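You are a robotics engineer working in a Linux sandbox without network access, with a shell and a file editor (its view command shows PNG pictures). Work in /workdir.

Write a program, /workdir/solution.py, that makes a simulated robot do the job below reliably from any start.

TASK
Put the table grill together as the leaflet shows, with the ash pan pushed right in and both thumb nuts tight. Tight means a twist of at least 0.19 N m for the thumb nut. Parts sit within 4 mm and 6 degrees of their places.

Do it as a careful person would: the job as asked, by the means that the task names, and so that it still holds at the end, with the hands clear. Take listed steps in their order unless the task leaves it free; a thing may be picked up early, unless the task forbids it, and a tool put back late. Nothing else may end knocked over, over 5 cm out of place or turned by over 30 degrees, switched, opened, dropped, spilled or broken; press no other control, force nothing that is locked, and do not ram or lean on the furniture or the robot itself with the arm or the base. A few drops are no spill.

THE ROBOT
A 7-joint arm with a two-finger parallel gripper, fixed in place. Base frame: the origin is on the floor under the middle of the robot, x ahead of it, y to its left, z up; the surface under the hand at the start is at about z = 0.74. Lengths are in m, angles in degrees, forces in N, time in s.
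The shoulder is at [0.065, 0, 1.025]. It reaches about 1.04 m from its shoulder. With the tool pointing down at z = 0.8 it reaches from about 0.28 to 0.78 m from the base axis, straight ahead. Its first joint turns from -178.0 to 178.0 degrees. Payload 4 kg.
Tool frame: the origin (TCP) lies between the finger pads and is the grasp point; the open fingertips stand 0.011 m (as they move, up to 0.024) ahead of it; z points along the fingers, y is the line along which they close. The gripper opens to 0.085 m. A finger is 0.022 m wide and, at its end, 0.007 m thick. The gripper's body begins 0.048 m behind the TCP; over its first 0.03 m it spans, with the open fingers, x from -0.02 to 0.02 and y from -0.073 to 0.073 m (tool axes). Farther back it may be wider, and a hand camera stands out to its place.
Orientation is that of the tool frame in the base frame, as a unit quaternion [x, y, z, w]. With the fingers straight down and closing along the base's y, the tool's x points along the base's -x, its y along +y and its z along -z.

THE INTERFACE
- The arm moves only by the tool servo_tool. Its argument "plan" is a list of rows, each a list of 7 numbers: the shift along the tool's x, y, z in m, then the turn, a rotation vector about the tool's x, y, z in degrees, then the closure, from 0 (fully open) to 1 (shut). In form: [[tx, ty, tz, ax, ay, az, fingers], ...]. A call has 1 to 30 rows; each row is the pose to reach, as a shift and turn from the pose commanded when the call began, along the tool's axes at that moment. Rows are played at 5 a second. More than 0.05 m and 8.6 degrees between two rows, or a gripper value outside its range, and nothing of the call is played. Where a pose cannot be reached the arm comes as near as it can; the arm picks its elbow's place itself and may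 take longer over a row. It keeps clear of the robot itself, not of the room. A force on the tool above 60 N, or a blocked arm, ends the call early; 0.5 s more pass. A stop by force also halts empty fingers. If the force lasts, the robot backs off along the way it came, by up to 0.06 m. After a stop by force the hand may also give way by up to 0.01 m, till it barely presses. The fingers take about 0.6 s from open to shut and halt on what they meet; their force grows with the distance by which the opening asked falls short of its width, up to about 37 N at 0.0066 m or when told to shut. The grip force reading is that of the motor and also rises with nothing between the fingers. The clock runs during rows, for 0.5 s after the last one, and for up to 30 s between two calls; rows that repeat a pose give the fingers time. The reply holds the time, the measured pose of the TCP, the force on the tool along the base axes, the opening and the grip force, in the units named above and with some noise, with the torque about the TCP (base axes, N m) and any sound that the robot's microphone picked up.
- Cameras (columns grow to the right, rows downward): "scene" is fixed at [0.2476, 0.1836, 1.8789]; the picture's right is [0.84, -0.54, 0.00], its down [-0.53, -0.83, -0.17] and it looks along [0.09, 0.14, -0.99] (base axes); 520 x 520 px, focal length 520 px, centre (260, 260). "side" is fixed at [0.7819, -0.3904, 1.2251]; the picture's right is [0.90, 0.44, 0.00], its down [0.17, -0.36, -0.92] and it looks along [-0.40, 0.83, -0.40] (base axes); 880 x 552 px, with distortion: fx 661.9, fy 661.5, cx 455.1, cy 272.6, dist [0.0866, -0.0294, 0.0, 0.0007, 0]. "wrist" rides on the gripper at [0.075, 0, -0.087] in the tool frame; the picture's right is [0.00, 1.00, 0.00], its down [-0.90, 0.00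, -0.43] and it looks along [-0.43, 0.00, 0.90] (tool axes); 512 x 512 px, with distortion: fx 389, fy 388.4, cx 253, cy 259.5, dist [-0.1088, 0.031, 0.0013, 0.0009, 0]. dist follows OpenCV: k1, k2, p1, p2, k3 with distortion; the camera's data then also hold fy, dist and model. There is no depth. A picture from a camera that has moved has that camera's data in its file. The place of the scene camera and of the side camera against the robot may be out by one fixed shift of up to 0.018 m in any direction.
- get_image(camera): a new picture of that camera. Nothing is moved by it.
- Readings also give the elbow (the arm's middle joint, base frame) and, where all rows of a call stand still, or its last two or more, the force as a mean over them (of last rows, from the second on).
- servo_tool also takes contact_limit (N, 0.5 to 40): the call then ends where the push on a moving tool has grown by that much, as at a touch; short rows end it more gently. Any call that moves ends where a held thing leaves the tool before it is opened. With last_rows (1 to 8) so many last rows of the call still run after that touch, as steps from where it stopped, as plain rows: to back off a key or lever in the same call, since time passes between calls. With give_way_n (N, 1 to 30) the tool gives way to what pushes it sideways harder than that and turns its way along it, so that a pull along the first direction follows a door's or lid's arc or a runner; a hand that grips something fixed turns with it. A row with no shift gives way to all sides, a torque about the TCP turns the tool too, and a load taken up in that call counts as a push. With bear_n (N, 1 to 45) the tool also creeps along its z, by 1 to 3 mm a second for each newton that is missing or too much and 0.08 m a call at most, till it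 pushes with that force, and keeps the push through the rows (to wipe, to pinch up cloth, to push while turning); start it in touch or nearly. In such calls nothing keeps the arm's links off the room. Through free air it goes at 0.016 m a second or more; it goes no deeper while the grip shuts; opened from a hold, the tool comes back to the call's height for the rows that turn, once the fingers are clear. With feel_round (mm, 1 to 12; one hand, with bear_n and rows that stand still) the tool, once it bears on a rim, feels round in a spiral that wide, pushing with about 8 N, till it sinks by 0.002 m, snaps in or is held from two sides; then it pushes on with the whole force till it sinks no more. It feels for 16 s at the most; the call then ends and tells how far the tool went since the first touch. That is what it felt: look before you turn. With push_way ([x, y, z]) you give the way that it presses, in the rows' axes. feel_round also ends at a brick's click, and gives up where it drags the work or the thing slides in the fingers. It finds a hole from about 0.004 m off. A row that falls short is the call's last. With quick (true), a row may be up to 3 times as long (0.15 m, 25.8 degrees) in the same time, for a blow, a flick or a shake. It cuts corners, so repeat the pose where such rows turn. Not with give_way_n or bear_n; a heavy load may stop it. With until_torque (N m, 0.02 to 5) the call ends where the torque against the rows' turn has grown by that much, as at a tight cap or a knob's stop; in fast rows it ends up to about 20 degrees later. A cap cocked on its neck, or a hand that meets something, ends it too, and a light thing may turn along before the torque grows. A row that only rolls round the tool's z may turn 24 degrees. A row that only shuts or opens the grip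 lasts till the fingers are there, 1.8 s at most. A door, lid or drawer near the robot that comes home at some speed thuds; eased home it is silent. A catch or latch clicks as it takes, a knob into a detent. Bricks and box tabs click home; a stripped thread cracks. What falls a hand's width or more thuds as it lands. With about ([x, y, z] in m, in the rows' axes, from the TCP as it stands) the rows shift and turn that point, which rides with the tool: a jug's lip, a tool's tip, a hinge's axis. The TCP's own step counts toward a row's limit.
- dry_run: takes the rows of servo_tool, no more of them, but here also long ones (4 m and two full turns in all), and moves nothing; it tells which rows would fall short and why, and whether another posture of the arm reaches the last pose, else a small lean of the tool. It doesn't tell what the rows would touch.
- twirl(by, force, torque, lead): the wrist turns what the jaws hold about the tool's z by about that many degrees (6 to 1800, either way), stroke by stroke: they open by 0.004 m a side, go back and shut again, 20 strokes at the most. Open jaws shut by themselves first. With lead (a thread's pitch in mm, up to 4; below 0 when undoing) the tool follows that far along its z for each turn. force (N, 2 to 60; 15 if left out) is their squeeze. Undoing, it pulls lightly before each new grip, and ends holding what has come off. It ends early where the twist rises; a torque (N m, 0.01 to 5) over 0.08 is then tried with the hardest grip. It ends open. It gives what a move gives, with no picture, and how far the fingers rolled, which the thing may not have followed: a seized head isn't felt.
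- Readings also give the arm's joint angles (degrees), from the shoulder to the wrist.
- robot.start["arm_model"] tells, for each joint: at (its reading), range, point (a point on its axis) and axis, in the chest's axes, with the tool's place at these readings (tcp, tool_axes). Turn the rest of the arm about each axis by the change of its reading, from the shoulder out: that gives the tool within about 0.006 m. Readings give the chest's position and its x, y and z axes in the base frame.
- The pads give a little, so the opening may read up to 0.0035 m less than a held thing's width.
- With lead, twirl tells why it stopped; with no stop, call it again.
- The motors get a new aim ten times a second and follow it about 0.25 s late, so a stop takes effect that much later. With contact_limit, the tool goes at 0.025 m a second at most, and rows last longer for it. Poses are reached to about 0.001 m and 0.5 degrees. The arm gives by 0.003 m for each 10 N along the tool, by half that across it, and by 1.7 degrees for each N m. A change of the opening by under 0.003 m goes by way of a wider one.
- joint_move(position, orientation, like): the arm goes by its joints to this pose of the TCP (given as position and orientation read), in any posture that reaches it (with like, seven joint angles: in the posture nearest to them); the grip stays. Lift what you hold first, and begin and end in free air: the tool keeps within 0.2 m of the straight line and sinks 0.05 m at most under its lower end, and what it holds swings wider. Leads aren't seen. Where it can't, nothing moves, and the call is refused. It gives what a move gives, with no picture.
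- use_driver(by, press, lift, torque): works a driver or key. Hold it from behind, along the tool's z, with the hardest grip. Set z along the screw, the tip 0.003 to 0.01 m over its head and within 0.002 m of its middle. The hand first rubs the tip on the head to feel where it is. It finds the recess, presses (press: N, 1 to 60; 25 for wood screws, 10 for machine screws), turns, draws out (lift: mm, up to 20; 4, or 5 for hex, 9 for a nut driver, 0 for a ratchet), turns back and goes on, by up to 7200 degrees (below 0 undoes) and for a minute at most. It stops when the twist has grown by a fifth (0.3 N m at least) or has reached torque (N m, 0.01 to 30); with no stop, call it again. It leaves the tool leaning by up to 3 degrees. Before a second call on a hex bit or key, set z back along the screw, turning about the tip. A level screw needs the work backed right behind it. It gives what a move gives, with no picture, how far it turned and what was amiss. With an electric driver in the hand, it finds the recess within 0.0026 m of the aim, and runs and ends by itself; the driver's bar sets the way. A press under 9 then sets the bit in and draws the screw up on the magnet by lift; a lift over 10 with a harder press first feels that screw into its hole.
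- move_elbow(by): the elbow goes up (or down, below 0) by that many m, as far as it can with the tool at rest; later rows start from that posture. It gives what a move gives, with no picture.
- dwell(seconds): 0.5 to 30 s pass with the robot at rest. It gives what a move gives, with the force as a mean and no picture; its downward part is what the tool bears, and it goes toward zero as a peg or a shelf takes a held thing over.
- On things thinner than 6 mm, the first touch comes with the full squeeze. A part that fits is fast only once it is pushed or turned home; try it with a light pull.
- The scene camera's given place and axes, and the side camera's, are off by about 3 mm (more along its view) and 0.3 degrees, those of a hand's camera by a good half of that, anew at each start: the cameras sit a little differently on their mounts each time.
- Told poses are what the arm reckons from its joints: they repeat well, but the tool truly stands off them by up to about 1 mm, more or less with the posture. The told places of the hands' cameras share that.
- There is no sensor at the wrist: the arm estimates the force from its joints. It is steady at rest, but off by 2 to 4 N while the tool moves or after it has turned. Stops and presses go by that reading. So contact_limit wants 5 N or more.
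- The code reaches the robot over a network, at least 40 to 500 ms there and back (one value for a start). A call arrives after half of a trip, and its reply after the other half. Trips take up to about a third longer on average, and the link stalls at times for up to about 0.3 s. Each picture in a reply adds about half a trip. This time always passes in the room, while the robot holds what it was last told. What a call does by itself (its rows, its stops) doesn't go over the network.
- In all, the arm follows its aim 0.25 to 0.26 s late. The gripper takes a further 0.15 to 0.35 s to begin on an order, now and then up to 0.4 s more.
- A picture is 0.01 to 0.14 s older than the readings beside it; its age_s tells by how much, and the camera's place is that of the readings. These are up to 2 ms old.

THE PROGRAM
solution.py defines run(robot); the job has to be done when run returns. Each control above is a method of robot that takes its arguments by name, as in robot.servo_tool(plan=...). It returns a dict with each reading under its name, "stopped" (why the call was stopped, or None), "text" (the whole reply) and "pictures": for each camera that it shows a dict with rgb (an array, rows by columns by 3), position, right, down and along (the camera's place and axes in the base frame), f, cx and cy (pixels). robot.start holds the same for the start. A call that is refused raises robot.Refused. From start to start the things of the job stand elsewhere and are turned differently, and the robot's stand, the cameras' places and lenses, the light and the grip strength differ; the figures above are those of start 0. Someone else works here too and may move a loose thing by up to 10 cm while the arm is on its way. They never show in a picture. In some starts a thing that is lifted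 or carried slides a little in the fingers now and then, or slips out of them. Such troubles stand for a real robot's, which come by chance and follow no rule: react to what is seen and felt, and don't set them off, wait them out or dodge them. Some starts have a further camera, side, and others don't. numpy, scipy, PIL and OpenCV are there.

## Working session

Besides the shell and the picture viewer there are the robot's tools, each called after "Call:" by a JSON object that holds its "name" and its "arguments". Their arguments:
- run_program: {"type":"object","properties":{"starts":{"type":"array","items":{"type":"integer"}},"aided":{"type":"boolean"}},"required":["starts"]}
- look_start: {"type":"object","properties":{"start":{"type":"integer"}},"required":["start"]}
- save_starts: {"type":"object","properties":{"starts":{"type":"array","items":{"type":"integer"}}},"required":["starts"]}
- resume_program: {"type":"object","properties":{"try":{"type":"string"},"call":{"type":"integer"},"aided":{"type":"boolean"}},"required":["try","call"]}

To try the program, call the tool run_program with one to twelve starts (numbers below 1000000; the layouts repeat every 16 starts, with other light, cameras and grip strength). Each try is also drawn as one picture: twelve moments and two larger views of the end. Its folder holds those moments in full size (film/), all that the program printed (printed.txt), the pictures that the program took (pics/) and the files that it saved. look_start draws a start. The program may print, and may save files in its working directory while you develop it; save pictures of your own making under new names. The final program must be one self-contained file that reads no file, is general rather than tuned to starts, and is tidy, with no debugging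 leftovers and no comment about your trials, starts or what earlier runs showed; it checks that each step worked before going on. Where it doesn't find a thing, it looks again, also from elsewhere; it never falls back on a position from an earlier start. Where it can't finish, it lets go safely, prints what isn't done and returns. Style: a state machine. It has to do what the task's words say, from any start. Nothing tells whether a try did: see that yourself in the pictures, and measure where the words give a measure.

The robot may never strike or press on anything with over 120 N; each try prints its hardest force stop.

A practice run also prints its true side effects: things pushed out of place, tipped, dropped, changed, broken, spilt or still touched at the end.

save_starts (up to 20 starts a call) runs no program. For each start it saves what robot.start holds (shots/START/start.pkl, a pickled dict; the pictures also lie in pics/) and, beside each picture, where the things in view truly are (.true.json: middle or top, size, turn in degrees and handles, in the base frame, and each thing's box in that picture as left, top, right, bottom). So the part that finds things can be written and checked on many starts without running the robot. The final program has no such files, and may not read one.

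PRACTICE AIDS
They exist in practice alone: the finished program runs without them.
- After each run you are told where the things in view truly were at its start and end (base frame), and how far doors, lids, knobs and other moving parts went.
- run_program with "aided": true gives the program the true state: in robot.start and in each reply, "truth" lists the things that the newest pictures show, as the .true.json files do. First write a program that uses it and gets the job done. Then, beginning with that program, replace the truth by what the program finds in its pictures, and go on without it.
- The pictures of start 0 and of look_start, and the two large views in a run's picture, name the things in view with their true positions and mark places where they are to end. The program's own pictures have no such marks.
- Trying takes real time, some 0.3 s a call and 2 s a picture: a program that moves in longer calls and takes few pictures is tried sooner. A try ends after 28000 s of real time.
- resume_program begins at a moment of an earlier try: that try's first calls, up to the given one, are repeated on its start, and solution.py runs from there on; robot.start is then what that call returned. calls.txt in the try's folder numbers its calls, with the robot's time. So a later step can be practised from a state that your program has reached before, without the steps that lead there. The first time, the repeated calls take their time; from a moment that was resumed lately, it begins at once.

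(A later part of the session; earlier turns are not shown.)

```bash
cd /workdir/dev; cat src/f_plan.py
```

```text
# --------------------------------------------------------------------- planning

APPROACH = 0.085
FIRST_ROLL = 60


def backed_off(tool, distance=APPROACH):
    return tool @ shift(z=-distance)


def effort(*poses):
    """A price for the hardest of some tool poses; infinite out of reach."""
    worst = np.max([strain(pose) for pose in poses], axis=0)
    return np.where(worst < 0.95, 1.5 * worst ** 2, np.inf)


def hand_gap(tool, opening, shape, pose):
    return gap(hand_shape(round(opening / MM)), tool, shape, pose)


@functools.lru_cache(maxsize=None)
def seatings(kind, index):
    """The grips that fit into the box at a seat, each with the part's pose in the box."""
    earlier = [(FIRE_BOX, np.eye(4))] + [
        (other.shape, place) for other in STEPS[:STEPS.index(kind)] for place in other.seats]
    return [(grip, place) for grip in kind.fitting for place in Thing(kind, kind.seats[index]).twins()
            if all(hand_gap(raised(place, kind.short) @ grip.pose, grip.width + LETTING_GO, *other) > MM
                   for other in earlier)]


def rectangle_gap(points, half, front, back):
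    """How far points (complex numbers) are outside a rectangle of the box's frame."""
    x, y = np.abs(points.real) - half, np.maximum(front - points.imag, points.imag - back)
    return np.hypot(np.maximum(x, 0), np.maximum(y, 0)) + np.minimum(np.maximum(x, y), 0)


def level_poses(places):
    """Poses on the table for an array of x, y and yaw."""
    poses = np.tile(np.eye(4), (*places.shape[:-1], 1, 1))
    cos, sin = np.cos(np.radians(places[..., 2])), np.sin(np.radians(places[..., 2]))
    poses[..., 0, 0], poses[..., 0, 1], poses[..., 1, 0], poses[..., 1, 1] = cos, -sin, sin, cos
    poses[..., :2, 3], poses[..., 2, 3] = places[..., :2], TABLE
    return poses


def seen_from(places, points):
    """Points of the table as complex numbers in the frames at an array of x, y and yaw."""
    return (points @ [1, 1j] - (places[..., :2] @ [1, 1j])[..., None]) * np.exp(-1j * np.radians(places[..., 2:]))


def hindrance(ways, thing, margin):
    """For ways of the box: whether a thing is in the way of it or of the pan, and how cramped it ends."""
    outline = thing.footprint(below=0.01 if thing.kind is LEAFLET else 1)
    local = seen_from(ways, np.vstack([outline, thing.pose[:2, 3]]))
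    body = rectangle_gap(local, 0.105, -0.06, 0.068).min(-1)
    blocked = body.min(-1) < np.minimum(margin, body[..., 0] - 0.001)
    corners = moved(thing.pose, thing.shape.corners)
    tall = corners[corners[..., 2].max(1) > TABLE + 0.019].reshape(-1, 3)
    if thing.kind is not ASH_PAN and len(tall):
        length = 0.37 if tall[:, 2].max() > TABLE + 0.035 else 0.25
        end = seen_from(ways[..., -1, :], outline if thing.kind is LEAFLET else outline_of(tall[:, :2]))
        blocked |= np.minimum(rectangle_gap(end, 0.075, -0.2, 0), rectangle_gap(end, 0.04, -length, 0)).min(-1) < margin
    end = local[..., -1, :]
    room = np.minimum(rectangle_gap(end, 0.105, -0.06, 0.068), rectangle_gap(end, 0.19, -0.03, 0.03))
    if thing.kind is LEAFLET:
        brackets = rectangle_gap(local, 0.168, -0.018, 0.018).min(-1)
        blocked |= brackets.min(-1) < np.minimum(0.004, brackets[..., 0] - 0.001)
        return blocked, np.clip(1 - room.min(-1) / 0.06, 0, 1) * 3
    return blocked, np.clip(1 - room[..., -1] / 0.085, 0, 1) * 2


class Scene:
    """What is known to stand on the table, and what the hand can do among it."""

    def __init__(self):
        self.things = []
        self.box = self.table = self.box_way = None
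        self.slides = 0

    def others(self, thing):
        return [other for other in self.things if other is not thing]

    def without(self, thing):
        scene = copy.copy(self)
        scene.things = self.others(thing)
        return scene

    def outline_table(self, chart):
        """The table is sure to be under all things, and between them where no floor is seen."""
        points = np.vstack([thing.footprint(below=0.01) for thing in self.things])
        for leaflet in (thing for thing in self.things if thing.kind is LEAFLET):
            axes = turn("z", yaw_of(leaflet.pose))[:2, :2]
            cells, spans = chart.cells[chart.bare], points @ axes
            inside = ((cells @ axes > spans.min(0)) & (cells @ axes < spans.max(0))).all(1)
            points = np.vstack([points, cells[inside]])
        self.table = outline_of(points)

    def loose(self, kind=None):
        return [thing for thing in self.things if thing.kind.seats and not thing.seated and kind in (None, thing.kind)]

    def clear(self, shape, pose, ignored=None, extra=0.0):
        """Whether a shape at this pose keeps its distance from the table and from things."""
        if moved(pose, shape.points)[:, 2].min() < TABLE + MM + extra:
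            return False
        return all(gap(shape, pose, thing.shape, thing.pose) > extra + (
            0.012 if thing.kind is LEAFLET else MM if thing.seated else 0.004) for thing in self.others(ignored))

    def hand_clear(self, tool, opening, ignored=None, extra=0.0):
        return self.clear(hand_shape(round(opening / MM)), tool, ignored, extra)

    def can_pick(self, thing, grip, tool):
        return (all(self.hand_clear(backed_off(tool, back), grip.opening, thing) and
                    hand_gap(backed_off(tool, back), grip.opening, thing.shape, thing.pose) > MM
                    for back in (0, 0.025, 0.055, APPROACH))
                and self.hand_clear(tool, grip.width, thing))

    def pickups(self, thing, choice, pose=None):
        """Ways to take a thing that are in reach, as (cost, grip, its pose, roll), cheapest first."""
        ways = [(grip, twin, roll) for grip in choice for twin in thing.equals(pose) for roll in thing.kind.rolls]
        tools = np.array([twin @ grip.rolled(roll) for grip, twin, roll in ways]).reshape(-1, 4, 4)
        costs = effort(tools, backed_off(tools, 0.03)) + np.abs(posture(tools)[2]) / 400
        options = [(cost + way[0].cost + abs(way[2]) / 7, *way) for cost, way in zip(costs, ways) if cost < np.inf]
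        return sorted(options, key=lambda option: option[0])

    def pickup(self, thing, choice):
        """The cheapest way to take a thing with the hand clear of the rest, or None; grips may have prices."""
        options = [(cost + (choice[grip] if isinstance(choice, dict) else 0), grip, twin, roll)
                   for cost, grip, twin, roll in self.pickups(thing, choice)]
        for cost, grip, twin, roll in sorted(options, key=lambda option: option[0]):
            if self.can_pick(thing, grip, twin @ grip.rolled(roll)):
                return cost, grip, twin, roll
        return None

    def way_out(self, thing, tool, opening):
        """The shortest level step that takes a gripped part out from under the box's brackets and handles."""
        def free_above(step):
            return all(gap(thing.shape, shift(*step + height * UP) @ thing.pose, other.shape, other.pose) > 3 * MM
                       for height in np.arange(0.012, 0.13, 0.012) for other in self.things if other.seated)

        def free_way(step):
            return all(strain(move @ tool) < 1 and self.hand_clear(move @ tool, opening, thing, -MM)
                       and self.clear(thing.shape, move @ thing.pose, thing)
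                       for move in (shift(*share * step + 0.002 * UP) for share in (0.5, 1)))

        steps = [distance * heading(angle) for distance in (0.02, 0.04, 0.07) for angle in range(0, 360, 45)]
        if free_above(0 * UP):
            return 0 * UP
        return next((step for step in steps if free_way(step) and free_above(1.3 * step) and free_above(step)), 0 * UP)

    def seating_cost(self, thing, place, held, opening):
        """The price of putting a part, held like this, at a pose in the box; infinite if it can't be done."""
        kind = thing.kind
        tools = [self.box.pose @ shift(*offset) @ place @ inv(held) for offset in (kind.short * UP, kind.entry)]
        if not all(self.hand_clear(tool, opening, thing, -0.5 * MM) for tool in tools):
            return np.inf
        roll = posture(tools[0])[2]
        return float(effort(*tools)) + (abs(roll - FIRST_ROLL) / 60 if kind is THUMB_NUT else abs(roll) / 400)

    def usable_grips(self, thing, index):
        """The grips with which a part can be seated, with their prices."""
        prices = {}
        for grip, place in seatings(thing.kind, index):
            cost = self.seating_cost(thing, place, inv(grip.pose), grip.width + LETTING_GO)
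            if cost < prices.get(grip, np.inf):
                prices[grip] = cost
        return prices

    def relocation(self, thing, *wanted):
        """A move to a free spot, as (thing, its grip, the first of the wanted choices of grips that the spot allows)."""
        pickups = [self.pickup(thing, [grip for grip in thing.kind.grips if grip.lean == lean])
                   for lean in {grip.lean for grip in thing.kind.grips}]
        for choice in wanted:
            for _, grip, _, _ in sorted(filter(None, pickups), key=lambda pickup: pickup[0]):
                if self.free_spot(thing, inv(grip.pose), grip.opening, choice) is not None:
                    return thing, [grip], choice
        return None

    def first_move(self, parts, wanted):
        """A move that lets one of the parts be taken with a wanted grip: its own, else that of a neighbour."""
        neighbours = sorted((other for other in self.loose() if other not in parts),
                            key=lambda other: min(apart(other.pose, part.pose)[0] for part in parts))
        moves = itertools.chain(
            (self.relocation(part, wanted) for part in parts),
            (self.relocation(other, other.kind.fitting, other.kind.grips) for other in neighbours[:4]
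             if any(self.without(other).relocation(part, wanted) for part in parts)))
        return next(filter(None, moves), None)

    def righting(self, thing):
        """A move by which a toppled part is turned by a quarter and set down."""
        for _, grip, twin, _ in self.pickups(thing, thing.kind.fitting):
            if (self.can_pick(thing, grip, twin @ grip.pose)
                    and self.righting_spot(thing, inv(grip.pose), grip.opening) is not None):
                return thing, [grip], thing.kind.fitting
        return None

    def righting_spot(self, thing, held, opening):
        after = Thing(thing.kind.becomes, thing.pose)
        return self.without(thing).best_spot(after, thing.kind.righted(held), opening, after.kind.fitting)

    def best_spot(self, thing, held, opening, wanted):
        """A free spot that allows a wanted grip, else one that allows any."""
        spot = self.free_spot(thing, held, opening, wanted)
        return self.free_spot(thing, held, opening, thing.kind.grips) if spot is None else spot

    def free_spot(self, thing, held, opening, wanted):
        """A pose on the table where the held part can be set down and taken up with a wanted grip."""
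        near = thing.pose[:2, 3]
        low, high = self.table.min(0), self.table.max(0)
        places = np.array(list(itertools.product(*(np.arange(a, b, 0.025) for a, b in zip(low, high)), range(0, 360, 20))))
        places = places[depth_inside(self.table, places[:, :2]) > 0.015]
        poses = level_poses(places)
        tools = poses @ inv(held)
        costs = effort(tools, raised(tools, 0.05)) + 4 * norm(places[:, :2] - near, axis=1)
        costs += 25 * np.maximum(0.07 - depth_inside(self.table, places[:, :2]), 0)
        twins = thing.equals(np.eye(4))
        costs += np.min([effort(poses @ twin @ grip.pose) + grip.cost
                         for grip in wanted for twin in twins[::max(len(twins) // 2, 1)]], axis=0)
        outline = thing.footprint(np.eye(4))
        outlines = outline @ poses[:, :2, :2].transpose(0, 2, 1) + places[:, None, :2]
        costs[depth_inside(self.table, outlines).min(1) < 0] = np.inf
        for other in self.others(thing):
            inside = -depth_inside(other.footprint(below=1), outlines).max(1)
            around = other.footprint(below=1).mean(0) - places[:, :2]
            covered = depth_inside(outline, np.einsum("nji,nj->ni", poses[:, :2, :2], around)) > 0
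            room = 0.06 if other.kind in (BOX, LEAFLET) else 0.04
            costs += np.where((inside < 0.015) | covered, np.inf, 30 * np.maximum(room - inside, 0))
        spots = (k for k in np.argsort(costs)[:np.isfinite(costs).sum()]
                 if self.box_way is None or not hindrance(self.box_way, Thing(thing.kind, poses[k]), 0.02)[0])
        for k in itertools.islice(spots, 400):
            if self.hand_clear(tools[k], opening, thing) and any(
                    self.can_take_at(thing, poses[k], grip, twin) for _, grip, twin, roll in
                    self.pickups(thing, wanted, poses[k])[:6] if not roll):
                return poses[k]
        return None

    def can_take_at(self, thing, pose, grip, twin):
        before, thing.pose = thing.pose, pose
        possible = self.can_pick(thing, grip, twin @ grip.pose)
        thing.pose = before
        return possible

    def box_plans(self):
        """Ways to slide the box to where all can be fitted, as (cost, way, grip, things in the way), best first."""
        start = np.r_[self.box.pose[:2, 3], yaw_of(self.box.pose)]
        shifts = np.arange(-6, 7) * 0.03
        moves = np.array(list(itertools.product(shifts, shifts, np.arange(-15, 16) * 10.0)))
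        poses = level_poses(start + moves)
        feet = poses[:, :2, :2] @ [[0.09, 0.09, -0.09, -0.09], [0.05, -0.05, 0.05, -0.05]] + poses[:, :2, 3:]
        kept = (depth_inside(self.table, feet.transpose(0, 2, 1)).min(1) > 0.005) | ~moves.any(1)
        moves, poses = moves[kept], poses[kept]
        costs = (2.0 + 2.0 * self.slides) * moves.any(1) + 10 * norm(moves[:, :2], axis=1) + np.abs(moves[:, 2]) / 90
        for kind in STEPS:
            for index in range(len(kind.seats)):
                costs += np.min([effort(poses @ place @ grip.pose, poses @ shift(*kind.entry) @ place @ grip.pose)
                                 + grip.cost for grip, place in seatings(kind, index)], axis=0)
                kept = costs < np.inf
                moves, poses, costs = moves[kept], poses[kept], costs[kept]
        share = np.linspace(0, 1, 17)
        early, late = np.minimum(2 * share, 1), np.maximum(2 * share - 1, 0)
        orders = np.array([[share, share, share], [early, early, late], [late, late, early]]).transpose(0, 2, 1)
        ways = (start + moves[:, None, None] * orders).reshape(-1, len(share), 3)
        costs = (costs[:, None] + [0, 0.2, 0.2]).ravel()
        blockers, margins = {}, np.repeat(np.where(moves.any(1), 0.016, 0.005), len(orders))
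        for thing in self.others(self.box):
            blockers[thing], cramped = hindrance(ways, thing, margins)
            costs += cramped + np.where(blockers[thing], np.inf if thing.kind is LEAFLET else thing.burden, 0)
        for k in np.argsort(costs)[:np.isfinite(costs).sum()]:
            in_the_way = [thing for thing, blocked in blockers.items() if blocked[k]]
            grip = self.box_grip(ways[k]) if np.ptp(ways[k], axis=0).any() else None
            if grip or not np.ptp(ways[k], axis=0).any():
                yield costs[k], ways[k], grip, in_the_way

    def box_plan(self):
        """Of the best few plans, the one that leaves the fewest parts out of the hand's reach."""
        rated = []
        for cost, way, grip, in_the_way in itertools.islice(self.box_plans(), 0, 60, 3):
            after, pose = Scene(), level_poses(way)[-1]
            after.things = [Thing(BOX, pose), *(thing for thing in self.things if thing.kind is LEAFLET)]
            shut_in = []
            for kind in STEPS:
                shut_in += [thing for thing in self.loose(kind) if thing not in in_the_way
                            and grip and not after.pickup(thing, kind.grips)]
                after.things += [Thing(kind, pose @ place) for place in kind.seats]
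            rated.append((cost + sum(thing.burden for thing in shut_in), way, grip, in_the_way + shut_in))
            if not shut_in:
                break
        if not rated:
            raise Trouble("there is no place for the fire box")
        return min(rated, key=lambda plan: plan[0])[1:]

    def box_grip(self, way):
        """The grip by which the box can be led along a way, or None."""
        options = []
        for grip in BOX.grips:
            tools = level_poses(way) @ grip.pose
            cost = effort(*tools, backed_off(tools[0], 0.04), backed_off(tools[-1], 0.04)) + grip.cost
            if cost < np.inf and np.abs(np.diff(posture(tools)[2])).max() < 90 and all(
                    self.hand_clear(tool, grip.opening, self.box) for tool in tools[::4]):
                options.append((cost, grip))
        return min(options, key=lambda option: option[0])[1] if options else None

    def route(self, start, roll, goal, opening, thing=None, held=None):
        """The lowest way from one tool pose to another that keeps hand and load clear, as legs."""
        def free(way, extra):
            return all(self.hand_clear(tool, opening, thing, extra) and
                       (held is None or self.clear(thing.shape, tool @ held, thing, extra)) for tool in way)

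        lowest = min(max(start[2, 3], goal[2, 3]), TABLE + 0.24)
        for height, widest in itertools.product(np.arange(lowest, TABLE + 0.34, 0.03), (0.7, 0.55)):
            ends = [within_reach(raised(pose, max(height - pose[2, 3], 0))) for pose in (start, goal)]
            way = swing(*ends, roll, widest)
            if free(way, 0.012):
                break
        legs = [straight(start, ends[0]), way, straight(ends[1], goal)]
        return [leg for leg in legs if len(leg) > 9 or apart(leg[0], leg[-1])[0] > 0.002]
```

```bash
cd /workdir/dev; sed -n 1,290p src/g_job.py
```

```text
# ---------------------------------------------------------------------- the job

SNUG, TIGHT = 0.15, (0.28, 0.22, 0.195)
PITCH = 1.0 * MM
SWEEPS = [(np.arange(-66, 61, 21), 0.54, 6), (np.arange(-76, 65, 21), 0.56, 16),
          (np.arange(-76, 65, 21), 0.44, 0)]
MOST_TROUBLES, MOST_VISITS, LONGEST_TIME = 6, 90, 3000


class Job:
    """The state machine: every state is a method that returns the next state."""

    def __init__(self, robot):
        self.robot, self.arm, self.scene, self.optics = robot, Arm(robot), Scene(), Optics()
        self.views = []
        self.tasks = [(kind, index) for kind in STEPS for index in range(len(kind.seats))]
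        self.thing = self.grip = self.held = self.place = self.seat = None
        self.choice = self.wanted = self.origin = None
        self.unchecked = self.tight = False
        self.troubles = self.visits = self.misses = 0
        overview = robot.start["pictures"]["scene"]
        drop = (TABLE - overview["position"][2]) / overview["along"][2]
        self.middle = bearing(np.add(overview["position"], drop * np.array(overview["along"])))

    def run(self):
        state = self.survey
        while state:
            self.visits += 1
            if self.troubles > MOST_TROUBLES or self.visits > MOST_VISITS or self.arm.time > LONGEST_TIME:
                state = self.give_up
            try:
                state = state()
            except (Trouble, self.robot.Refused, ArithmeticError, LookupError, TypeError, ValueError, cv2.error) as trouble:
                print(f"{state.__name__}: {trouble}")
                self.troubles += 1
                state = None if state == self.give_up else self.recover

    # ---- seeing

    def look(self):
        picture = self.robot.get_image(camera="wrist")["pictures"]["wrist"]
        return View(picture, self.arm.pose, self.arm.width, self.optics)

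    def look_from(self, point, distance, roll):
        """A view of a point from above, the camera turned by roll against the arm's line."""
        for lean in range(0, 50, 4):
            outward = turn("z", bearing(point))
            tool = shift(*point) @ outward @ turn("y", -lean) @ pointing_down(roll) @ shift(0.02, 0, -distance)
            if strain(tool) < 0.8:
                break
        self.travel(within_reach(tool))
        return self.look()

    def sweep(self, offsets, reach=0.54, lean=6):
        """Views from high up along an arc round the shoulder."""
        bearings, views = self.middle + offsets, []
        for angle in sorted(bearings, key=lambda a: a * np.sign(bearings.mean() - bearing(self.arm.pose[:3, 3]))):
            self.travel(shift(*(SHOULDER + reach * heading(angle))[:2], TABLE + 0.41)
                        @ turn("z", angle) @ turn("y", -lean) @ pointing_down(90))
            views.append(self.look())
        return views

    def cover(self):
        return moved(self.scene.box.pose, FIRE_BOX.corners)

    def whole_chart(self, cover=()):
        corners = [view.tool[:2, 3] + 0.42 * heading(angle)[:2] for view in self.views for angle in range(0, 360, 90)]
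        return Chart(self.views, np.min(corners, 0), np.max(corners, 0), cover)

    def fitted(self, but):
        """The box and what sits in it, as things that may hide another."""
        return placed(other for other in self.scene.others(but) if other.seated)

    def spot(self, thing, views, within=0.06):
        """Finds a thing on the table near its known place, standing or toppled; tells whether it is there."""
        is_box = thing.kind is BOX
        chart = Chart(views, thing.pose[:2, 3] - within - 0.12, thing.pose[:2, 3] + within + 0.12,
                      () if is_box else self.cover())
        others, found = [] if is_box else self.scene.others(thing), []
        for kind in thing.kind.upright.lies:
            found += [(merit + 0.1 * (kind is thing.kind), kind, match.pose)
                      for merit, match in find(kind, chart, others, near=(thing.pose, within))
                      if merit > LEAST_MERIT - 0.1 * is_box]
        if not found:
            return False
        _, kind, pose = max(found, key=lambda option: option[0])
        if is_box:
            self.move_box_to(pose)
        else:
            thing.found_at(kind, on_table(*pose[:2, 3], yaw_of(thing.pose if kind.turns < 90 else pose)))
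        return True

    def holding(self):
        return self.held is not None and self.arm.width > max(MM, self.grip.width - 0.005)

    def measure_held(self, view, roll=0.0):
        """Fits the part in the fingers, also if it has slid; tells whether that worked."""
        if not self.holding():
            raise Trouble(f"the {self.thing.kind.name} is not in the fingers")
        pads = shift(z=self.grip.tip - 0.008)
        centred = shift(y=-(self.held @ self.grip.pose @ pads)[1, 3]) @ self.held
        play = 0.1 if self.grip.width < 0.006 else 0.6 + abs(roll) / 3
        match = fit_in_fingers(self.thing.shape, view.tool @ centred, view, view.tool @ pads, play,
                               self.fitted(self.thing))
        if match.quality > LEAST_QUALITY:
            self.held = inv(view.tool) @ match.pose
        self.thing.pose = view.tool @ self.held
        return match.quality > LEAST_QUALITY

    def measure_box(self, view):
        """Fits the box in a view; tells whether it is in its place, as far as the view shows."""
        box = self.scene.box
        match = Match(FIRE_BOX, on_table(*box.pose[:2, 3], yaw_of(box.pose)), [view],
                      spread(1.5, 1.5, 0.7, 0, 0, 0.3), blockers=placed([self.thing]) + self.fitted(box))
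        if match.count > 60 and match.quality > LEAST_QUALITY:
            self.move_box_to(match.pose)
        return match.count <= 60 or match.quality > LEAST_QUALITY

    def move_box_to(self, pose):
        """Takes note of a new pose of the box, with all that is seated in it."""
        change = pose @ inv(self.scene.box.pose)
        for thing in self.scene.things:
            if thing.seated:
                thing.pose = change @ thing.pose

    def measure_seated(self, views):
        """Fits the part at its seat and cocked in it; gives the likeliest fit."""
        thing, seated = self.thing, self.scene.box.pose @ self.seat
        guesses = [seated @ rest for rest in thing.kind.rests]
        guesses.append(shift(*0.01 * self.scene.box.pose[:3, :3] @ unit(thing.kind.entry)) @ seated)
        for way, axis in ((0, "y"), (1, "x")) * (thing.kind is not ASH_PAN):
            half = thing.shape.corners[..., way].max()
            angle = min(10, np.degrees(0.006 / half)) * (1 - 2 * way)
            for sign in (1, -1):
                pivot = shift(*sign * half * np.eye(3)[way])
                guesses.append(seated @ pivot @ turn(axis, sign * angle) @ inv(pivot))
        tilt = 0.3 if thing.kind is ASH_PAN else 2
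        matches = [Match(thing.shape, guess, views, spread(1.5, 1.5, 1.5, tilt, tilt, 1), blockers=self.fitted(thing))
                   for guess in guesses]
        return max(matches, key=lambda match: match.quality + 0.06 * (matches.index(match) < len(thing.kind.rests)))

    # ---- moving

    def travel(self, goal):
        self.arm.raise_elbow()
        carried = self.thing if self.held is not None else None
        legs = self.scene.route(self.arm.pose, self.arm.roll, goal, self.arm.width, carried, self.held)
        self.arm.follow(legs, *((0.04, 7.5) if carried is None else (0.03, 6.0)))

    def close_on(self, tool, grip):
        """Brings the open fingers round a thing and shuts them."""
        arm = self.arm
        arm.go(within_reach(backed_off(tool, 0.05)))
        if not any(arm.feel(tool, 7.0, 0.004) or apart(arm.pose, tool)[0] < 0.002 for _ in range(2)):
            raise Trouble("the fingers met something")
        arm.settle(tool, 0.8 * MM)
        arm.open_to(0)
        if not max(MM, grip.width - 0.004) < arm.width < grip.width + 0.004:
            raise Trouble("the fingers did not close on the part")

    def lower(self, tool, direction, past=0.0, limit=6.0):
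        """Feels its way to a pose, or a little past it; gives how far it stayed short of it."""
        self.arm.feel(shift(*(past * direction)) @ tool, limit, 0.002)
        return (tool[:3, 3] - self.arm.pose[:3, 3]) @ direction

    def let_go(self, opening):
        self.held = None
        self.arm.open_to(opening)
        self.arm.draw_back(backed_off(self.arm.pose, 0.06))

    def screw(self, place, angle, squeeze, torque):
        """Twirls the nut on and rolls the open hand back at a place; tells whether the twist rose to the torque."""
        arm = self.arm
        stop = arm.note(self.robot.twirl(by=angle, force=squeeze, torque=torque, lead=PITCH / MM))["stopped"]
        arm.closure = closure_for(self.grip.width + 0.009)
        if stop and "torque" not in stop:
            raise Trouble(f"the thumb nut does not turn: {stop}")
        tool = shift(*place) @ pointing_down(bearing(place) + FIRST_ROLL)
        arm.follow([swing(arm.pose, tool, arm.roll, 1.0)], 0.01, 7.5)
        arm.raise_elbow()
        arm.settle(tool, MM)
        return bool(stop)

    def begin(self, thing, choice, wanted, place=None):
        """Sets out to take a thing with one of a choice of grips, to a seat or else to a spot for a wanted grip."""
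        self.thing, self.choice, self.wanted, self.place = thing, choice, wanted, place
        return self.fetch

    def seated_tool(self, offset):
        """The tool's pose with the held part at an offset (in the box's frame) from its seat."""
        nudge = np.array(self.thing.kind.nudges[self.misses % len(self.thing.kind.nudges)]) * MM
        return self.scene.box.pose @ shift(*(offset + nudge)) @ self.seat @ inv(self.held)

    # ---- states: getting ready

    def survey(self):
        """Looks over the table until the fire box is found."""
        self.views = []
        for offsets in (SWEEPS[0][0], np.array([-100, -83, 75])):
            self.views += self.sweep(offsets)
            chart = self.whole_chart()
            found = find(BOX, chart, [])
            if found and found[0][0] > LEAST_MERIT - 0.1:
                self.scene.box = Thing(BOX, found[0][1].pose)
                self.scene.box.seated = True
                self.scene.things = [self.scene.box] + [
                    Thing(LEAFLET, level @ LEAFLET_LEAN)
                    for score, level in chart.search(leaflet_stencil(), 1) if score > 0.7]
                return self.calibrate
        raise Trouble("the fire box is not in sight")

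    def calibrate(self):
        """Views the box from four sides, to tell its front and to learn the camera's true mount."""
        box = self.scene.box
        close = [self.look_from(moved(box.pose, 0.105 * UP), distance, roll)
                 for distance, roll in ((0.15, 125), (0.09, 45), (0.15, -35), (0.09, -115))]
        views = close + [view for view in self.views if view.sees(box.pose, box.shape.points).mean() > 0.6]
        match = calibrate_mount(FIRE_BOX, box.pose, views)
        turned = Match(FIRE_BOX, match.pose @ turn("z", 180), views, spread(1, 1, 0, 0, 0, 0.5))
        if turned.quality > match.quality:
            match = calibrate_mount(FIRE_BOX, turned.pose, views)
        if match.quality < 0.5:
            raise Trouble("the fire box does not look as it should")
        box.pose = match.pose
        self.views += close
        return self.take_stock

    def take_stock(self):
        """Finds all the parts, looking again from elsewhere for those that are missing."""
        scene = self.scene
        for sweep in (None, *SWEEPS[1:]):
            self.views += self.sweep(*sweep) if sweep else []
            chart = self.whole_chart(self.cover())
            missing = []
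            for kind in (ASH_PAN, COAL_GRATE, GRILL_HANDLE, THUMB_NUT, FIRE_BRICK, WIND_SHIELD, COOKING_GRID):
                count = len(kind.seats) - sum(thing.kind is kind for thing in scene.things)
                found = [match for merit, match in find(kind, chart, scene.things, count)
                         if merit > LEAST_MERIT][:count] if count else []
                scene.things += [Thing(kind, match.pose) for match in found]
                missing += [kind.name] * (count - len(found))
            if not missing:
                scene.outline_table(chart)
                return self.choose
        raise Trouble("not in sight: " + ", ".join(missing))

    def choose(self):
        if not self.tasks:
            return self.finish
        if any(thing.kind.becomes for thing in self.scene.things):
            return self.plan_righting
        return self.arrange if self.tasks[0][0] is ASH_PAN else self.plan_step

    def arrange(self):
        """Makes room for the box to stand where the arm can do every step."""
        self.scene.box_way, self.grip, in_the_way = self.scene.box_plan()
        if not in_the_way:
            return self.slide_box if self.grip else self.plan_step
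        moves = {thing: self.scene.relocation(thing, thing.kind.fitting, thing.kind.grips) for thing in in_the_way}
        stuck = [thing for thing in in_the_way if not moves[thing]]
        if all(thing.burden > 3 for thing in stuck):
            for move in filter(None, moves.values()):
                return self.begin(*move)
        for thing in stuck:
            thing.burden *= 3
        if stuck[0].burden > 100:
            self.thing = stuck[0]
            raise Trouble(f"the {self.thing.kind.name} is in the way and can't be moved")
        return self.arrange

    def slide_box(self):
        """Leads the box over the table by one of its walls."""
        arm, box, grip, way = self.arm, self.scene.box, self.grip, self.scene.box_way
        self.thing, before = box, box.pose
        arm.open_to(grip.opening)
        self.travel(within_reach(backed_off(box.pose @ grip.pose, 0.07)))
        if not self.spot(box, [self.look()], 0.12):
            return self.seek_box
        if apart(before, box.pose)[0] > 0.006:
            return self.arrange
        self.close_on(box.pose @ grip.pose, grip)
        self.scene.slides += 1
        tools = paced(list(raised(box.pose @ inv(level_poses(way[0])) @ level_poses(way) @ grip.pose, 0.003)), 0.025, 12)
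        lag = 0.0
        for tool in tools + tools[-1:] * 2:
            arm.go(tool @ turn("z", lag), 0.008, 2.5)
            lag = arm.twist_in_fingers(grip.width)
            led = arm.pose @ turn("z", -lag) @ inv(grip.pose)
            box.pose = on_table(*led[:2, 3], yaw_of(led))
        arm.go(box.pose @ grip.pose, 0.008, 4.0)
        arm.open_to(grip.opening)
```

```bash
cd /workdir/dev; sed -n 290,540p src/g_job.py
```

```text
        arm.open_to(grip.opening)
        arm.go(within_reach(raised(arm.pose, 0.1)))
        return self.arrange if self.spot(box, [self.look()], 0.05) else self.seek_box

    def plan_step(self):
        """Picks the part for the next seat; one that can't go straight there is first laid nearer."""
        scene, (kind, index) = self.scene, self.tasks[0]
        parts = scene.loose(kind)
        self.wanted = scene.usable_grips(parts[0], index)
        if not self.wanted:
            self.thing = scene.box
            raise Trouble(f"the hand does not get to the seat of the {kind.name}")
        options = [(pickup[0], part) for part in parts if (pickup := scene.pickup(part, self.wanted))]
        if options:
            return self.begin(min(options, key=lambda option: option[0])[1], self.wanted, self.wanted, index)
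        if move := scene.first_move(parts, list(self.wanted)):
            return self.begin(*move)
        self.thing = parts[0]
        raise Trouble(f"the {kind.name} is out of reach")

    def plan_righting(self):
        """Picks the grip that stands a toppled part up; failing that, it is first laid where this can be done."""
        scene = self.scene
        thing = self.thing = next(thing for thing in scene.things if thing.kind.becomes)
        for pose in thing.twins()[:2]:
            thing.pose = pose
            if move := scene.righting(thing) or scene.first_move([thing], thing.kind.fitting):
                return self.begin(*move)
        raise Trouble(f"the {thing.kind.name} has toppled out of reach")

    # ---- states: fitting a part

    def fetch(self):
        """Looks at the part from close by, takes it and lifts it."""
        arm, thing, kind, before = self.arm, self.thing, self.thing.kind, self.thing.pose
        _, grip, twin, roll = self.scene.pickup(thing, self.choice)
        self.grip, self.origin = grip, None
        arm.open_to(grip.opening)
        self.travel(within_reach(backed_off(twin @ grip.rolled(roll))))
        if not self.spot(thing, [self.look()]):
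            return self.seek
        tool = thing.pose @ inv(before) @ twin @ grip.rolled(roll)
        distance, angle = apart(before, thing.pose)
        if thing.kind is not kind or distance > 0.012 or angle > 10 or strain(tool) > 1:
            return self.choose
        self.close_on(tool, grip)
        self.held, self.origin, self.misses = inv(grip.pose), tool @ inv(grip.rolled(roll)), 0
        step = self.scene.way_out(thing, tool, grip.width)
        if step.any():
            arm.follow([[arm.pose, raised(arm.pose, 0.002), shift(*step + 0.002 * UP) @ arm.pose]], 0.008)
        lifted = within_reach(raised(arm.pose, 0.012))
        arm.follow([[arm.pose, lifted, within_reach(raised(lifted, 0.025))]], 0.012, 3.0)
        measured = self.measure_held(self.look(), roll)
        return self.line_up if measured and self.place is not None else self.set_aside

    def set_aside(self):
        """Sets the held part down at a free spot, a toppled one if possible turned by a quarter."""
        scene, thing, kind, spot = self.scene, self.thing, self.thing.kind, None
        if kind.becomes and self.grip in kind.fitting:
            spot = scene.righting_spot(thing, self.held, self.grip.opening)
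        if spot is None:
            spot = scene.best_spot(thing, self.held, self.grip.opening, self.wanted)
        else:
            thing.kind, self.held = kind.becomes, kind.righted(self.held)
            self.wanted, self.origin = thing.kind.fitting, spot
        spot = self.origin if spot is None else spot
        self.travel(raised(spot @ inv(self.held), 0.03))
        if self.measure_held(self.look()):
            self.arm.go(raised(spot @ inv(self.held), 0.012))
        self.lower(spot @ inv(self.held), -UP, 0.0015)
        thing.pose = spot
        self.let_go(self.grip.opening)
        return self.choose

    def line_up(self):
        """Carries the part to its seat's entry, and measures it and the box in one picture."""
        arm, scene, thing, kind = self.arm, self.scene, self.thing, self.thing.kind
        cost, self.seat = min(((scene.seating_cost(thing, place, self.held, self.grip.width + LETTING_GO), place)
                               for place in thing.twins(kind.seats[self.place])), key=lambda option: option[0])
        if cost == np.inf:
            return self.set_aside
        if apart(arm.pose, self.seated_tool(kind.entry))[0] > 0.01:
            self.travel(self.seated_tool(kind.entry))
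        for _ in range(3):
            view = self.look()
            if not self.measure_held(view):
                return self.set_aside
            if not self.measure_box(view):
                return self.seek_box
            distance, angle = apart(arm.pose, self.seated_tool(kind.entry))
            arm.settle(self.seated_tool(kind.entry))
            if distance < 0.004 and angle < 2.5:
                break
        return {ASH_PAN: self.slide_in, THUMB_NUT: self.start_nut}.get(kind, self.lower_in)

    def back_out(self):
        """After a miss: back to the entry, to measure again."""
        if not self.arm.feel(self.seated_tool(self.thing.kind.entry), 20.0, 0.005) and self.holding():
            return self.release
        self.misses += 1
        if self.misses >= len(self.thing.kind.nudges):
            self.troubles += 1
            return self.set_aside
        return self.seek_box if self.misses == 2 and self.thing.kind is ASH_PAN else self.line_up

    def slide_in(self):
        """Slides the pan through the slot and pushes it right home."""
        arm, inward = self.arm, self.scene.box.pose[:3, 1]
        if not arm.feel(self.seated_tool((0, -0.085, 0.003)), 7.0, 0.003):
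            return self.back_out
        if self.lower(self.seated_tool((0, -0.008, 0.0015)), inward, 0, 10.0) > 0.01:
            return self.back_out
        if self.lower(self.seated_tool((0, 0, 0.001)), inward, 0.0035, 7.0) > 0.002:
            return self.back_out
        return self.release

    def lower_in(self):
        """Lowers the part to just above its seat, or as near to it as the fingers can go."""
        thing = self.thing
        goal = self.seated_tool(thing.kind.short * UP)
        expected = goal @ self.held
        if self.lower(goal, -UP) > 0.002:
            return self.back_out
        self.measure_held(self.look())
        distance, angle = apart(thing.pose, expected)
        return self.release if distance < 0.004 and angle < 4 else self.back_out

    def start_nut(self):
        """Lowers the nut over the stud's tip, down to the first thread."""
        if not 0.003 < self.lower(self.seated_tool((0, 0, 0)), -UP, 0, 5.0) < 0.0095:
            return self.back_out
        return self.tighten

    def tighten(self):
        """Runs the nut down, two turns at a time, then pulls it as tight as the hardest grip allows."""
        lowest = self.seated_tool((0, 0, 0))[:3, 3]
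        height = self.arm.pose[2, 3] - lowest[2]
        self.held, self.thing.pose, self.unchecked = None, self.scene.box.pose @ self.seat, True
        for turns in range(2, 14, 2):
            place = lowest + max(height - turns * PITCH, 0) * UP
            if self.screw(place, 720, 15, SNUG) and any(self.screw(place, 60, 60, torque) for torque in TIGHT):
                self.tight = True
                return self.release
        raise Trouble("the thumb nut does not come tight")

    def release(self):
        self.thing.pose, self.unchecked = self.scene.box.pose @ self.seat, True
        self.let_go(self.grip.width + (0.012 if self.thing.kind is THUMB_NUT else LETTING_GO))
        return self.inspect

    def inspect(self):
        """Checks that the part sits in its seat; in doubt, also from other sides."""
        thing, box, kind = self.thing, self.scene.box, self.thing.kind
        self.arm.open_to(FULL_OPENING)
        side, views = posture(self.arm.pose)[2], []
        for turned in (0, 100, 190):
            views.append(self.look_from(thing.pose[:3, 3] + 0.02 * UP, 0.13, wrap(side - np.copysign(turned, side)))
                         if turned else self.look())
            self.measure_box(views[-1])
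            match = self.measure_seated(views)
            errors = [apart(match.pose, box.pose @ self.seat @ rest) for rest in kind.rests]
            standing_out = moved(inv(box.pose), match.pose[:3, 3])[1] - self.seat[1, 3] < -0.002
            if (match.quality > 0.4 and any(distance < 0.004 and angle < 5 for distance, angle in errors)
                    and not (kind is ASH_PAN and standing_out) and (kind is not THUMB_NUT or self.tight)):
                thing.pose, thing.seated = box.pose @ self.seat, True
                self.tasks.pop(0)
                self.troubles, self.visits, self.unchecked, self.tight = 0, 0, False, False
                return self.choose
        if match.quality <= 0.4:
            self.unchecked = False
            raise Trouble(f"the {kind.name} is not in its seat")
        thing.pose = match.pose
        return self.retake

    def retake(self):
        """Takes a part that sits badly in the fingers again, with the tool as it was at the seat."""
        thing, grip = self.thing, self.grip
        self.troubles += 1
        tool = self.scene.box.pose @ self.seat @ grip.pose
        tips = moved(thing.pose @ grip.pose, grip.tip * UP)
        tool = shift(*tips - moved(tool, grip.tip * UP)) @ tool
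        if not self.scene.hand_clear(tool, grip.width + LETTING_GO, thing, -MM):
            raise Trouble(f"the {thing.kind.name} sits badly and is out of the fingers' reach")
        self.arm.open_to(grip.width + LETTING_GO)
        self.travel(within_reach(backed_off(tool, 0.06)))
        self.close_on(tool, grip)
        self.held, self.unchecked = inv(tool) @ thing.pose, False
        on_thread = thing.kind is THUMB_NUT and apart(thing.pose, self.scene.box.pose @ self.seat)[0] < 0.007
        return self.tighten if on_thread else self.back_out

    # ---- states: when something is amiss

    def seek_box(self):
        """Looks for the box when it is not where it was."""
        box = self.scene.box
        self.arm.draw_back(raised(self.arm.pose, 0.03))
        views = []
        for roll in (60, -60):
            views.append(self.look_from(moved(box.pose, 0.105 * UP), 0.22, roll))
            if self.spot(box, views, 0.13):
                return self.line_up if self.holding() and self.place is not None else self.choose
        raise Trouble("the fire box is not in sight")

    def seek(self):
        """Looks for a part that is not where it was: round that place, back along its way, all over the table."""
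        thing = self.thing
        self.arm.open_to(FULL_OPENING)
        thing.pose = on_table(*thing.pose[:2, 3], yaw_of(thing.pose))
        last = thing.pose[:3, 3]
        back = 0 * UP if self.origin is None else self.origin[:3, 3] - last
        views, back = [], unit(back) * min(norm(back), 0.2)
        for share, distance, roll in ((0, 0.27, 70), (0.6, 0.27, -70), (0.3, 0.2, 0)):
            views.append(self.look_from(last + share * back, distance, roll))
            if self.spot(thing, views, 0.16 + share * norm(back)):
                return self.choose
        if self.spot(thing, views + self.sweep(*SWEEPS[self.troubles % len(SWEEPS)]), 0.6):
            return self.choose
        raise Trouble(f"the {thing.kind.name} is not in sight")

    def recover(self):
        """Keeps what is in the fingers; else opens them, draws back and looks again."""
        arm = self.arm
        if self.scene.table is None:
            arm.draw_back(raised(arm.pose, 0.02))
            return self.survey
        if self.holding():
            arm.draw_back(raised(arm.pose, 0.02))
            return self.set_aside
        if self.held is not None:
            self.thing.pose, self.held = arm.pose @ self.held, None
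        if self.grip and arm.width < self.grip.opening - 0.002:
            arm.open_to(self.grip.opening)
        arm.draw_back(backed_off(arm.pose, 0.05))
        if self.thing is None or self.thing.seated:
            return self.seek_box
        return self.inspect if self.unchecked else self.seek

    def finish(self):
        self.arm.draw_back(raised(self.arm.pose, 0.08))
        print("The grill is put together.")

    def give_up(self):
        """Sets down what is held, draws the hand back and tells what is left."""
        print("Not done: " + (", ".join(kind.name for kind, _ in self.tasks) or "drawing the hand back"))
        if self.holding():
            self.arm.feel(raised(self.arm.pose, TABLE - (self.arm.pose @ self.held)[2, 3] - 0.002), 6.0, 0.004)
        self.let_go(self.grip.opening if self.grip else FULL_OPENING)


def run(robot):
    Job(robot).run()
```

```bash
cd /workdir/dev; cat src/d_arm.py; cat x_debug.py x_exp.py
```

```text
# ---------------------------------------------------------------------- the arm

SHOULDER = np.array([0.065, 0.0, 1.025])
UPPER_ARM, FOREARM, HAND = 0.4208, 0.3143, 0.3095
FULL_OPENING = 0.0853
LONGEST_REACH = 0.722
PAD_WIDTH = 0.022


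def wrist_of(pose):
    """The wrist's centre, counted from the shoulder."""
    return pose[..., :3, 3] - HAND * pose[..., :3, 2] - SHOULDER


def bearing(point):
    return np.degrees(np.arctan2(point[1] - SHOULDER[1], point[0] - SHOULDER[0]))


def radius(point):
    return norm(point[:2] - SHOULDER[:2])


def posture(pose):
    """Reach, wrist bend and wrist roll (degrees) of tool poses, elbow upright."""
    wrist = wrist_of(pose)
    reach = norm(wrist, axis=-1)
    line = unit(wrist)
    rise = unit(np.array([0, 0, 1.0]) - line * line[..., 2:])
    foot = (UPPER_ARM ** 2 - FOREARM ** 2 + reach ** 2) / (2 * reach)
    height = np.sqrt(np.maximum(UPPER_ARM ** 2 - foot ** 2, 0))
    forearm = unit(wrist - line * foot[..., None] - rise * height[..., None])
    bend = np.arccos(np.clip((forearm * pose[..., :3, 2]).sum(-1), -1, 1))
    roll = np.arctan2((forearm * pose[..., :3, 1]).sum(-1),
                      (forearm * pose[..., :3, 0]).sum(-1))
    return reach, np.degrees(bend), np.degrees(roll)


def strain(pose):
    """0 for poses that the arm takes with ease, 1 at the end of its range."""
    reach, bend, roll = posture(pose)
    return np.maximum.reduce([(reach - 0.66) / (LONGEST_REACH - 0.66), (0.36 - reach) / 0.08,
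                              (bend - 100) / 12, (30 - bend) / 18,
                              (np.abs(roll) - 140) / 28, np.zeros_like(reach)])


def yaw_and_lean(pose):
    """Splits the tool's orientation into a turn about the vertical and a lean."""
    axis = np.cross([0, 0, -1.0], pose[:3, 2])
    lean = unit(axis) * np.arctan2(norm(axis), -pose[2, 2])
    return yaw_of(frame(Rotation.from_rotvec(-lean).as_matrix()) @ pose), lean


def within_reach(pose):
    """The pose, drawn towards the shoulder if the arm is too short for it."""
    wrist = wrist_of(pose)
    room = np.sqrt(max(LONGEST_REACH ** 2 - wrist[2] ** 2, 0))
    excess = max(norm(wrist[:2]) - room, 0)
    return shift(*(-excess * unit(wrist[:2]))) @ pose


def straight(start, goal):
    return [between(start, goal, share) for share in np.linspace(0, 1, 9)]


def swing(start, goal, roll, widest):
    """A way round the shoulder that does not wind the wrist past its stop."""
    ends = []
    for pose in (start, goal):
        yaw, lean = yaw_and_lean(pose)
        place = pose[:3, 3]
        wrist = bearing(wrist_of(pose) + SHOULDER)
        ends.append(np.r_[bearing(place), radius(place), place[2], wrist + wrap(yaw - wrist), lean])
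    ends[0][3] += 360 * round((roll - ends[0][3] + ends[0][0]) / 360)
    way = []
    for share in np.linspace(0, 1, 25):
        angle, out, height, yaw, *lean = ends[0] + share * (ends[1] - ends[0])
        out -= max(out - widest, 0) * min(1, 4 * share, 4 * (1 - share))
        place = np.r_[SHOULDER[:2] + out * heading(angle)[:2], height]
        pose = frame(Rotation.from_rotvec(lean).as_matrix(), place) @ pointing_down(yaw)
        way.append(within_reach(pose))
    return way


def paced(way, step, angle):
    """Rows along a way, at most step and angle apart, eased at both ends."""
    gaps = np.array([apart(a, b) for a, b in zip(way, way[1:])])
    marks = np.r_[0, np.cumsum(np.maximum(gaps[:, 0] / step, gaps[:, 1] / angle) + 1e-9)]
    for count in range(1, 300):
        pace = np.minimum(1, 0.4 * np.minimum(np.arange(count) + 1, count - np.arange(count)))
        if pace.sum() >= marks[-1]:
            break
    places = np.interp(np.cumsum(pace) / pace.sum() * marks[-1], marks, np.arange(len(way)))
    return [between(way[k], way[k + 1], place - k)
            for place, k in zip(places, np.minimum(places.astype(int), len(way) - 2))]


def closure_for(width):
    return float(np.clip(1 - width / FULL_OPENING, 0, 1))


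class Arm:
    """Moves the tool in base coordinates and keeps the latest readings."""

    def __init__(self, robot):
        self.robot = robot
        self.closure = 0.0
        self.note(robot.start)

    def note(self, reply):
        self.pose = frame(Rotation.from_quat(reply["orientation"]).as_matrix(), reply["position"])
        self.width, self.torque, self.time = reply["width"], reply["wrist_torque"], reply["time_s"]
        self.swivel, self.roll = reply["joint angles"][2], reply["joint angles"][6]
        self.stopped = reply["stopped"]
        return reply

    def row(self, pose):
        step = untwist(inv(self.pose) @ pose)
        return [float(value) for value in (*step[:3], *np.degrees(step[3:]), self.closure)]

    def play(self, poses, **options):
        """Runs through the poses; tells whether it got to the end."""
        for first in range(0, len(poses), 30):
            plan = [self.row(pose) for pose in poses[first:first + 30]]
            self.note(self.robot.servo_tool(plan=plan, **options))
            if self.stopped:
                return False
        return True

    def follow(self, legs, step=0.04, angle=7.5):
        rows = [pose for way in legs for pose in paced(way, step, angle)]
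        if not self.play(rows + rows[-1:]):
            raise Trouble(f"the arm was stopped: {self.stopped}")

    def go(self, goal, step=0.03, angle=6.0):
        self.follow([straight(self.pose, goal)], step, angle)

    def draw_back(self, goal):
        """Goes towards a pose clear of the work, but not up to where the arm meets the robot's head."""
        self.go(within_reach(raised(goal, min(TABLE + 0.32 - goal[2, 3], 0))), 0.02)

    def settle(self, goal, tolerance=0.5 * MM):
        """Takes out what is left between the tool and a pose in free air."""
        for _ in range(3):
            distance, angle = apart(self.pose, goal)
            if distance < tolerance and angle < 0.35:
                return
            self.go(goal, 0.015, 3.0)
        if apart(self.pose, goal)[0] > 4 * MM:
            raise Trouble("the arm does not reach its pose")

    def feel(self, goal, limit=6.0, step=2.5 * MM):
        """Moves slowly until a touch; tells whether the way was free."""
        distance, angle = apart(self.pose, goal)
        count = int(np.ceil(max(distance / step, angle / 2, 1)))
        rows = [between(self.pose, goal, k / count) for k in range(1, count + 1)]
        return self.play(rows, contact_limit=limit)

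    def open_to(self, width):
        self.closure = closure_for(width)
        self.play([self.pose])

    def twist_in_fingers(self, thickness):
        """By how many degrees about the vertical a gripped wall has pried the fingers apart."""
        angle = np.arctan2(self.width, PAD_WIDTH) - np.arcsin(thickness / np.hypot(self.width, PAD_WIDTH))
        return np.sign(self.torque[2]) * max(np.degrees(angle), 0)

    def raise_elbow(self):
        """Keeps the elbow upright, as the planning takes it to be."""
        if abs(self.swivel) > 30:
            self.note(self.robot.move_elbow(by=0.2))
import pickle,time,traceback,sys
LONGEST_TIME=1700
_LOG=open('trace.txt','w'); _D=dict(views=[],matches=[],t=0.0,truth=None,job=None,depth=0,state='')
def _w(*a): print('%6.1f'%_D['t'],*a,file=_LOG,flush=True)
_print=print
def print(*a,**k):
    if 'file' in k: return _print(*a,**k)
    _w('PRINT',*a); _print(*[str(x)[:150] for x in a],**k)
np.set_printoptions(precision=2,suppress=True,linewidth=200)
_SH={FIRE_BOX:'box',PAN:'pan',BRICK:'brick',GRATE:'grate',HANDLE:'handle',NUT:'nut',SHIELD:'shield',GRID:'grid'}
_SH.update({FIRE_BRICK.lies[1].shape:'brickend',FIRE_BRICK.lies[2].shape:'brickflat',WIND_SHIELD.lies[1].shape:'shieldflat'})
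def _six(P): return untwist(P)*[1e3,1e3,1e3,57.3,57.3,57.3]
class _Robot:
    def __init__(s,r): s.r=r; s.start=r.start; s.Refused=r.Refused; s.n=0
    def __getattr__(s,name):
        def call(**k):
            rep=getattr(s.r,name)(**k); s.n+=1; _D['t']=rep.get('time_s',_D['t'])
            if rep.get('truth'): _D['truth']=rep['truth']
            if name!='get_image':
                kk={a:(len(b) if a=='plan' else b) for a,b in k.items()}
                extra=[l for l in rep['text'].split('\n') if not any(l.startswith(x) for x in ('time_s','position','orientation','wrist_','width','gripper_force','joint angles','elbow','chest','truth'))]
                _w('  #%d'%s.n,name,kk,'p',np.array(rep['position'])*1e3,'F',np.array(rep['wrist_force']),'T%.2f'%rep['wrist_torque'][2],'w%.1f'%(rep['width']*1e3),'g%.0f'%rep['gripper_force'],'q',np.array(rep['joint angles']).round().astype(int)[[2,3,5,6]],'|',(rep['stopped'] or '')[:60 if name=='servo_tool' else 300],' '.join(l for l in extra if not l.startswith(('joints allow','mean force','stopped in row')))[:400])
            return rep
        return call
_NM={'ash pan':'drawer','fire brick':'brick','coal grate':'grate','handle':'handle','thumb nut':'nut','wind shield':'shield','cooking grid':'grid','fire box':'body'}
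def _tr():
    j=_D['job']
    if not(j and j.thing and _D['truth']): return ''
    try:
        L=[t for t in _D['truth'] if 'centre' in t or 'middle' in t]; P=j.thing.pose if j.held is None else j.arm.pose@j.held
        c=moved(P,j.thing.shape.corners.reshape(-1,3)); c=(c.min(0)+c.max(0))/2
        t=min(L,key=lambda t:norm(np.array(t.get('centre',t.get('middle')))-c))
        return 'TRUE '+' '.join(str(v) for k,v in t.items() if k not in('size','box','handles'))[:110]+' mine %s'%(c*1e3).round(1)
    except Exception as e: return repr(e)
_vi=View.__init__
def _view(s,picture,tool,width,err):
    _vi(s,picture,tool,width,err); s.id=len(_D['views'])
    _D['views'].append(dict({k:v for k,v in picture.items() if k!='rgb'},png=cv2.imencode('.png',picture['rgb'])[1],tool=tool,width=width,state=_D['state'],t=_D['t'],truth=_D['truth'],err=err.mount_error.copy())); _w('  view',s.id,_tr())
View.__init__=_view
_mi=Match.__init__
def _match(s,shape,guess,views,unsure,about=None,blockers=(),mount_spread=None):
    _mi(s,shape,guess,views,unsure,about,blockers,mount_spread)
    s.rec=dict(shape=_SH.get(shape),guess=guess,pose=s.pose,views=[v.id for v in views],unsure=unsure,about=about,blockers=[(_SH.get(a),b) for a,b in blockers if a in _SH],quality=s.quality,state=_D['state'],err=views[0].optics.mount_error.copy())
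    if not _D['depth']: _note(s)
def _note(s,x=''):
    r=s.rec; _D['matches'].append(r); A=r['about'] if r['about'] is not None and not x else r['guess']
    _w('  match',len(_D['matches'])-1,r['shape'],'v',r['views'],'q%.2f n%d'%(s.quality,s.count),x,'d',_six(inv(A)@s.pose@inv(r['guess'])@A),'at',np.r_[s.pose[:3,3]*1e3,yaw_of(s.pose)])
Match.__init__=_match
_find=find
def find(*a,**k):
    _D['depth']+=1
    try: F=_find(*a,**k)
    finally: _D['depth']-=1
    for merit,m in F[:(a[3] if len(a)>3 else 1)+1]: _note(m,'merit %.2f'%merit)
    return F
def _wrap(name):
    f=getattr(Job,name)
    def g(self):
        _D['state']=name; _w('STATE',name,self.thing.kind.name if self.thing else '','place',self.place,'grip',(self.grip.lean,round(self.grip.width*1e3)) if self.grip else '')
        return f(self)
    g.__name__=name; setattr(Job,name,g)
import inspect as _ins
for _n,_f in list(vars(Job).items()):
    if callable(_f) and not _n.startswith('_') and _n not in ('run','look','whole_chart','pickup','cover','holding','fitted') and len(_ins.signature(_f).parameters)==1: _wrap(_n)
def run(robot):
    t=time.time(); job=Job(_Robot(robot)); _D['job']=job
    try: job.run()
    except Exception: _w(traceback.format_exc()); _print(traceback.format_exc()[-900:])
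    _w('END real %.0f cpu %.0f'%(time.time()-t,time.process_time()),'err',job.optics.mount_error*[1e3,1e3,1e3,57.3,57.3,57.3])
    pickle.dump(dict(views=_D['views'],matches=_D['matches'],things=[(t.kind.name,t.pose,t.seated) for t in job.scene.things]),open('dbg.pkl','wb'))
import random
class Exp(Job):
    def __init__(s,robot):
        super().__init__(robot); s.todo={FIRE_BRICK:1,WIND_SHIELD:1,THUMB_NUT:5}; s.rng=random.Random(int(robot.start['position'][0]*1e6)); s.first=True
        s.tasks=[(ASH_PAN,0),(FIRE_BRICK,0),(WIND_SHIELD,0),(THUMB_NUT,0)]
    def plan_step(s):
        if s.tasks[0][0] is ASH_PAN: s.tasks.pop(0)
        return Job.plan_step(s)
    def line_up(s):
        k=s.thing.kind
        if s.todo.get(k):
            s.todo[k]-=1; h=s.rng.choice([0,.02,.04,.07]); arm=s.arm
            _w('PRINT','DROP',k.name,h)
            a=within_reach(raised(arm.pose,h)); d=unit((s.scene.box.pose-arm.pose)[:3,3]*[1,1,0])*s.rng.choice([0,.004,.008])
            arm.go(a); arm.closure=closure_for(arm.width+.009)
            arm.play([shift(*d*j)@raised(a,.003*j) for j in range(1,6)]); arm.open_to(0); s.visits=0; s.troubles=0
            s.look(); raise Trouble('dropped')
        if k is THUMB_NUT: s.tasks=[]; s.origin=s.origin; return s.set_aside
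        return Job.line_up(s)
def run(robot):
    t=time.time(); job=Exp(_Robot(robot)); _D['job']=job
    try: job.run()
    except Exception: _w(traceback.format_exc()); _print(traceback.format_exc()[-900:])
    _w('END real %.0f cpu %.0f'%(time.time()-t,time.process_time()))
    pickle.dump(dict(views=_D['views'],matches=_D['matches'],things=[(t.kind.name,t.pose,t.seated) for t in job.scene.things]),open('dbg.pkl','wb'))
LONGEST_TIME=1000
```

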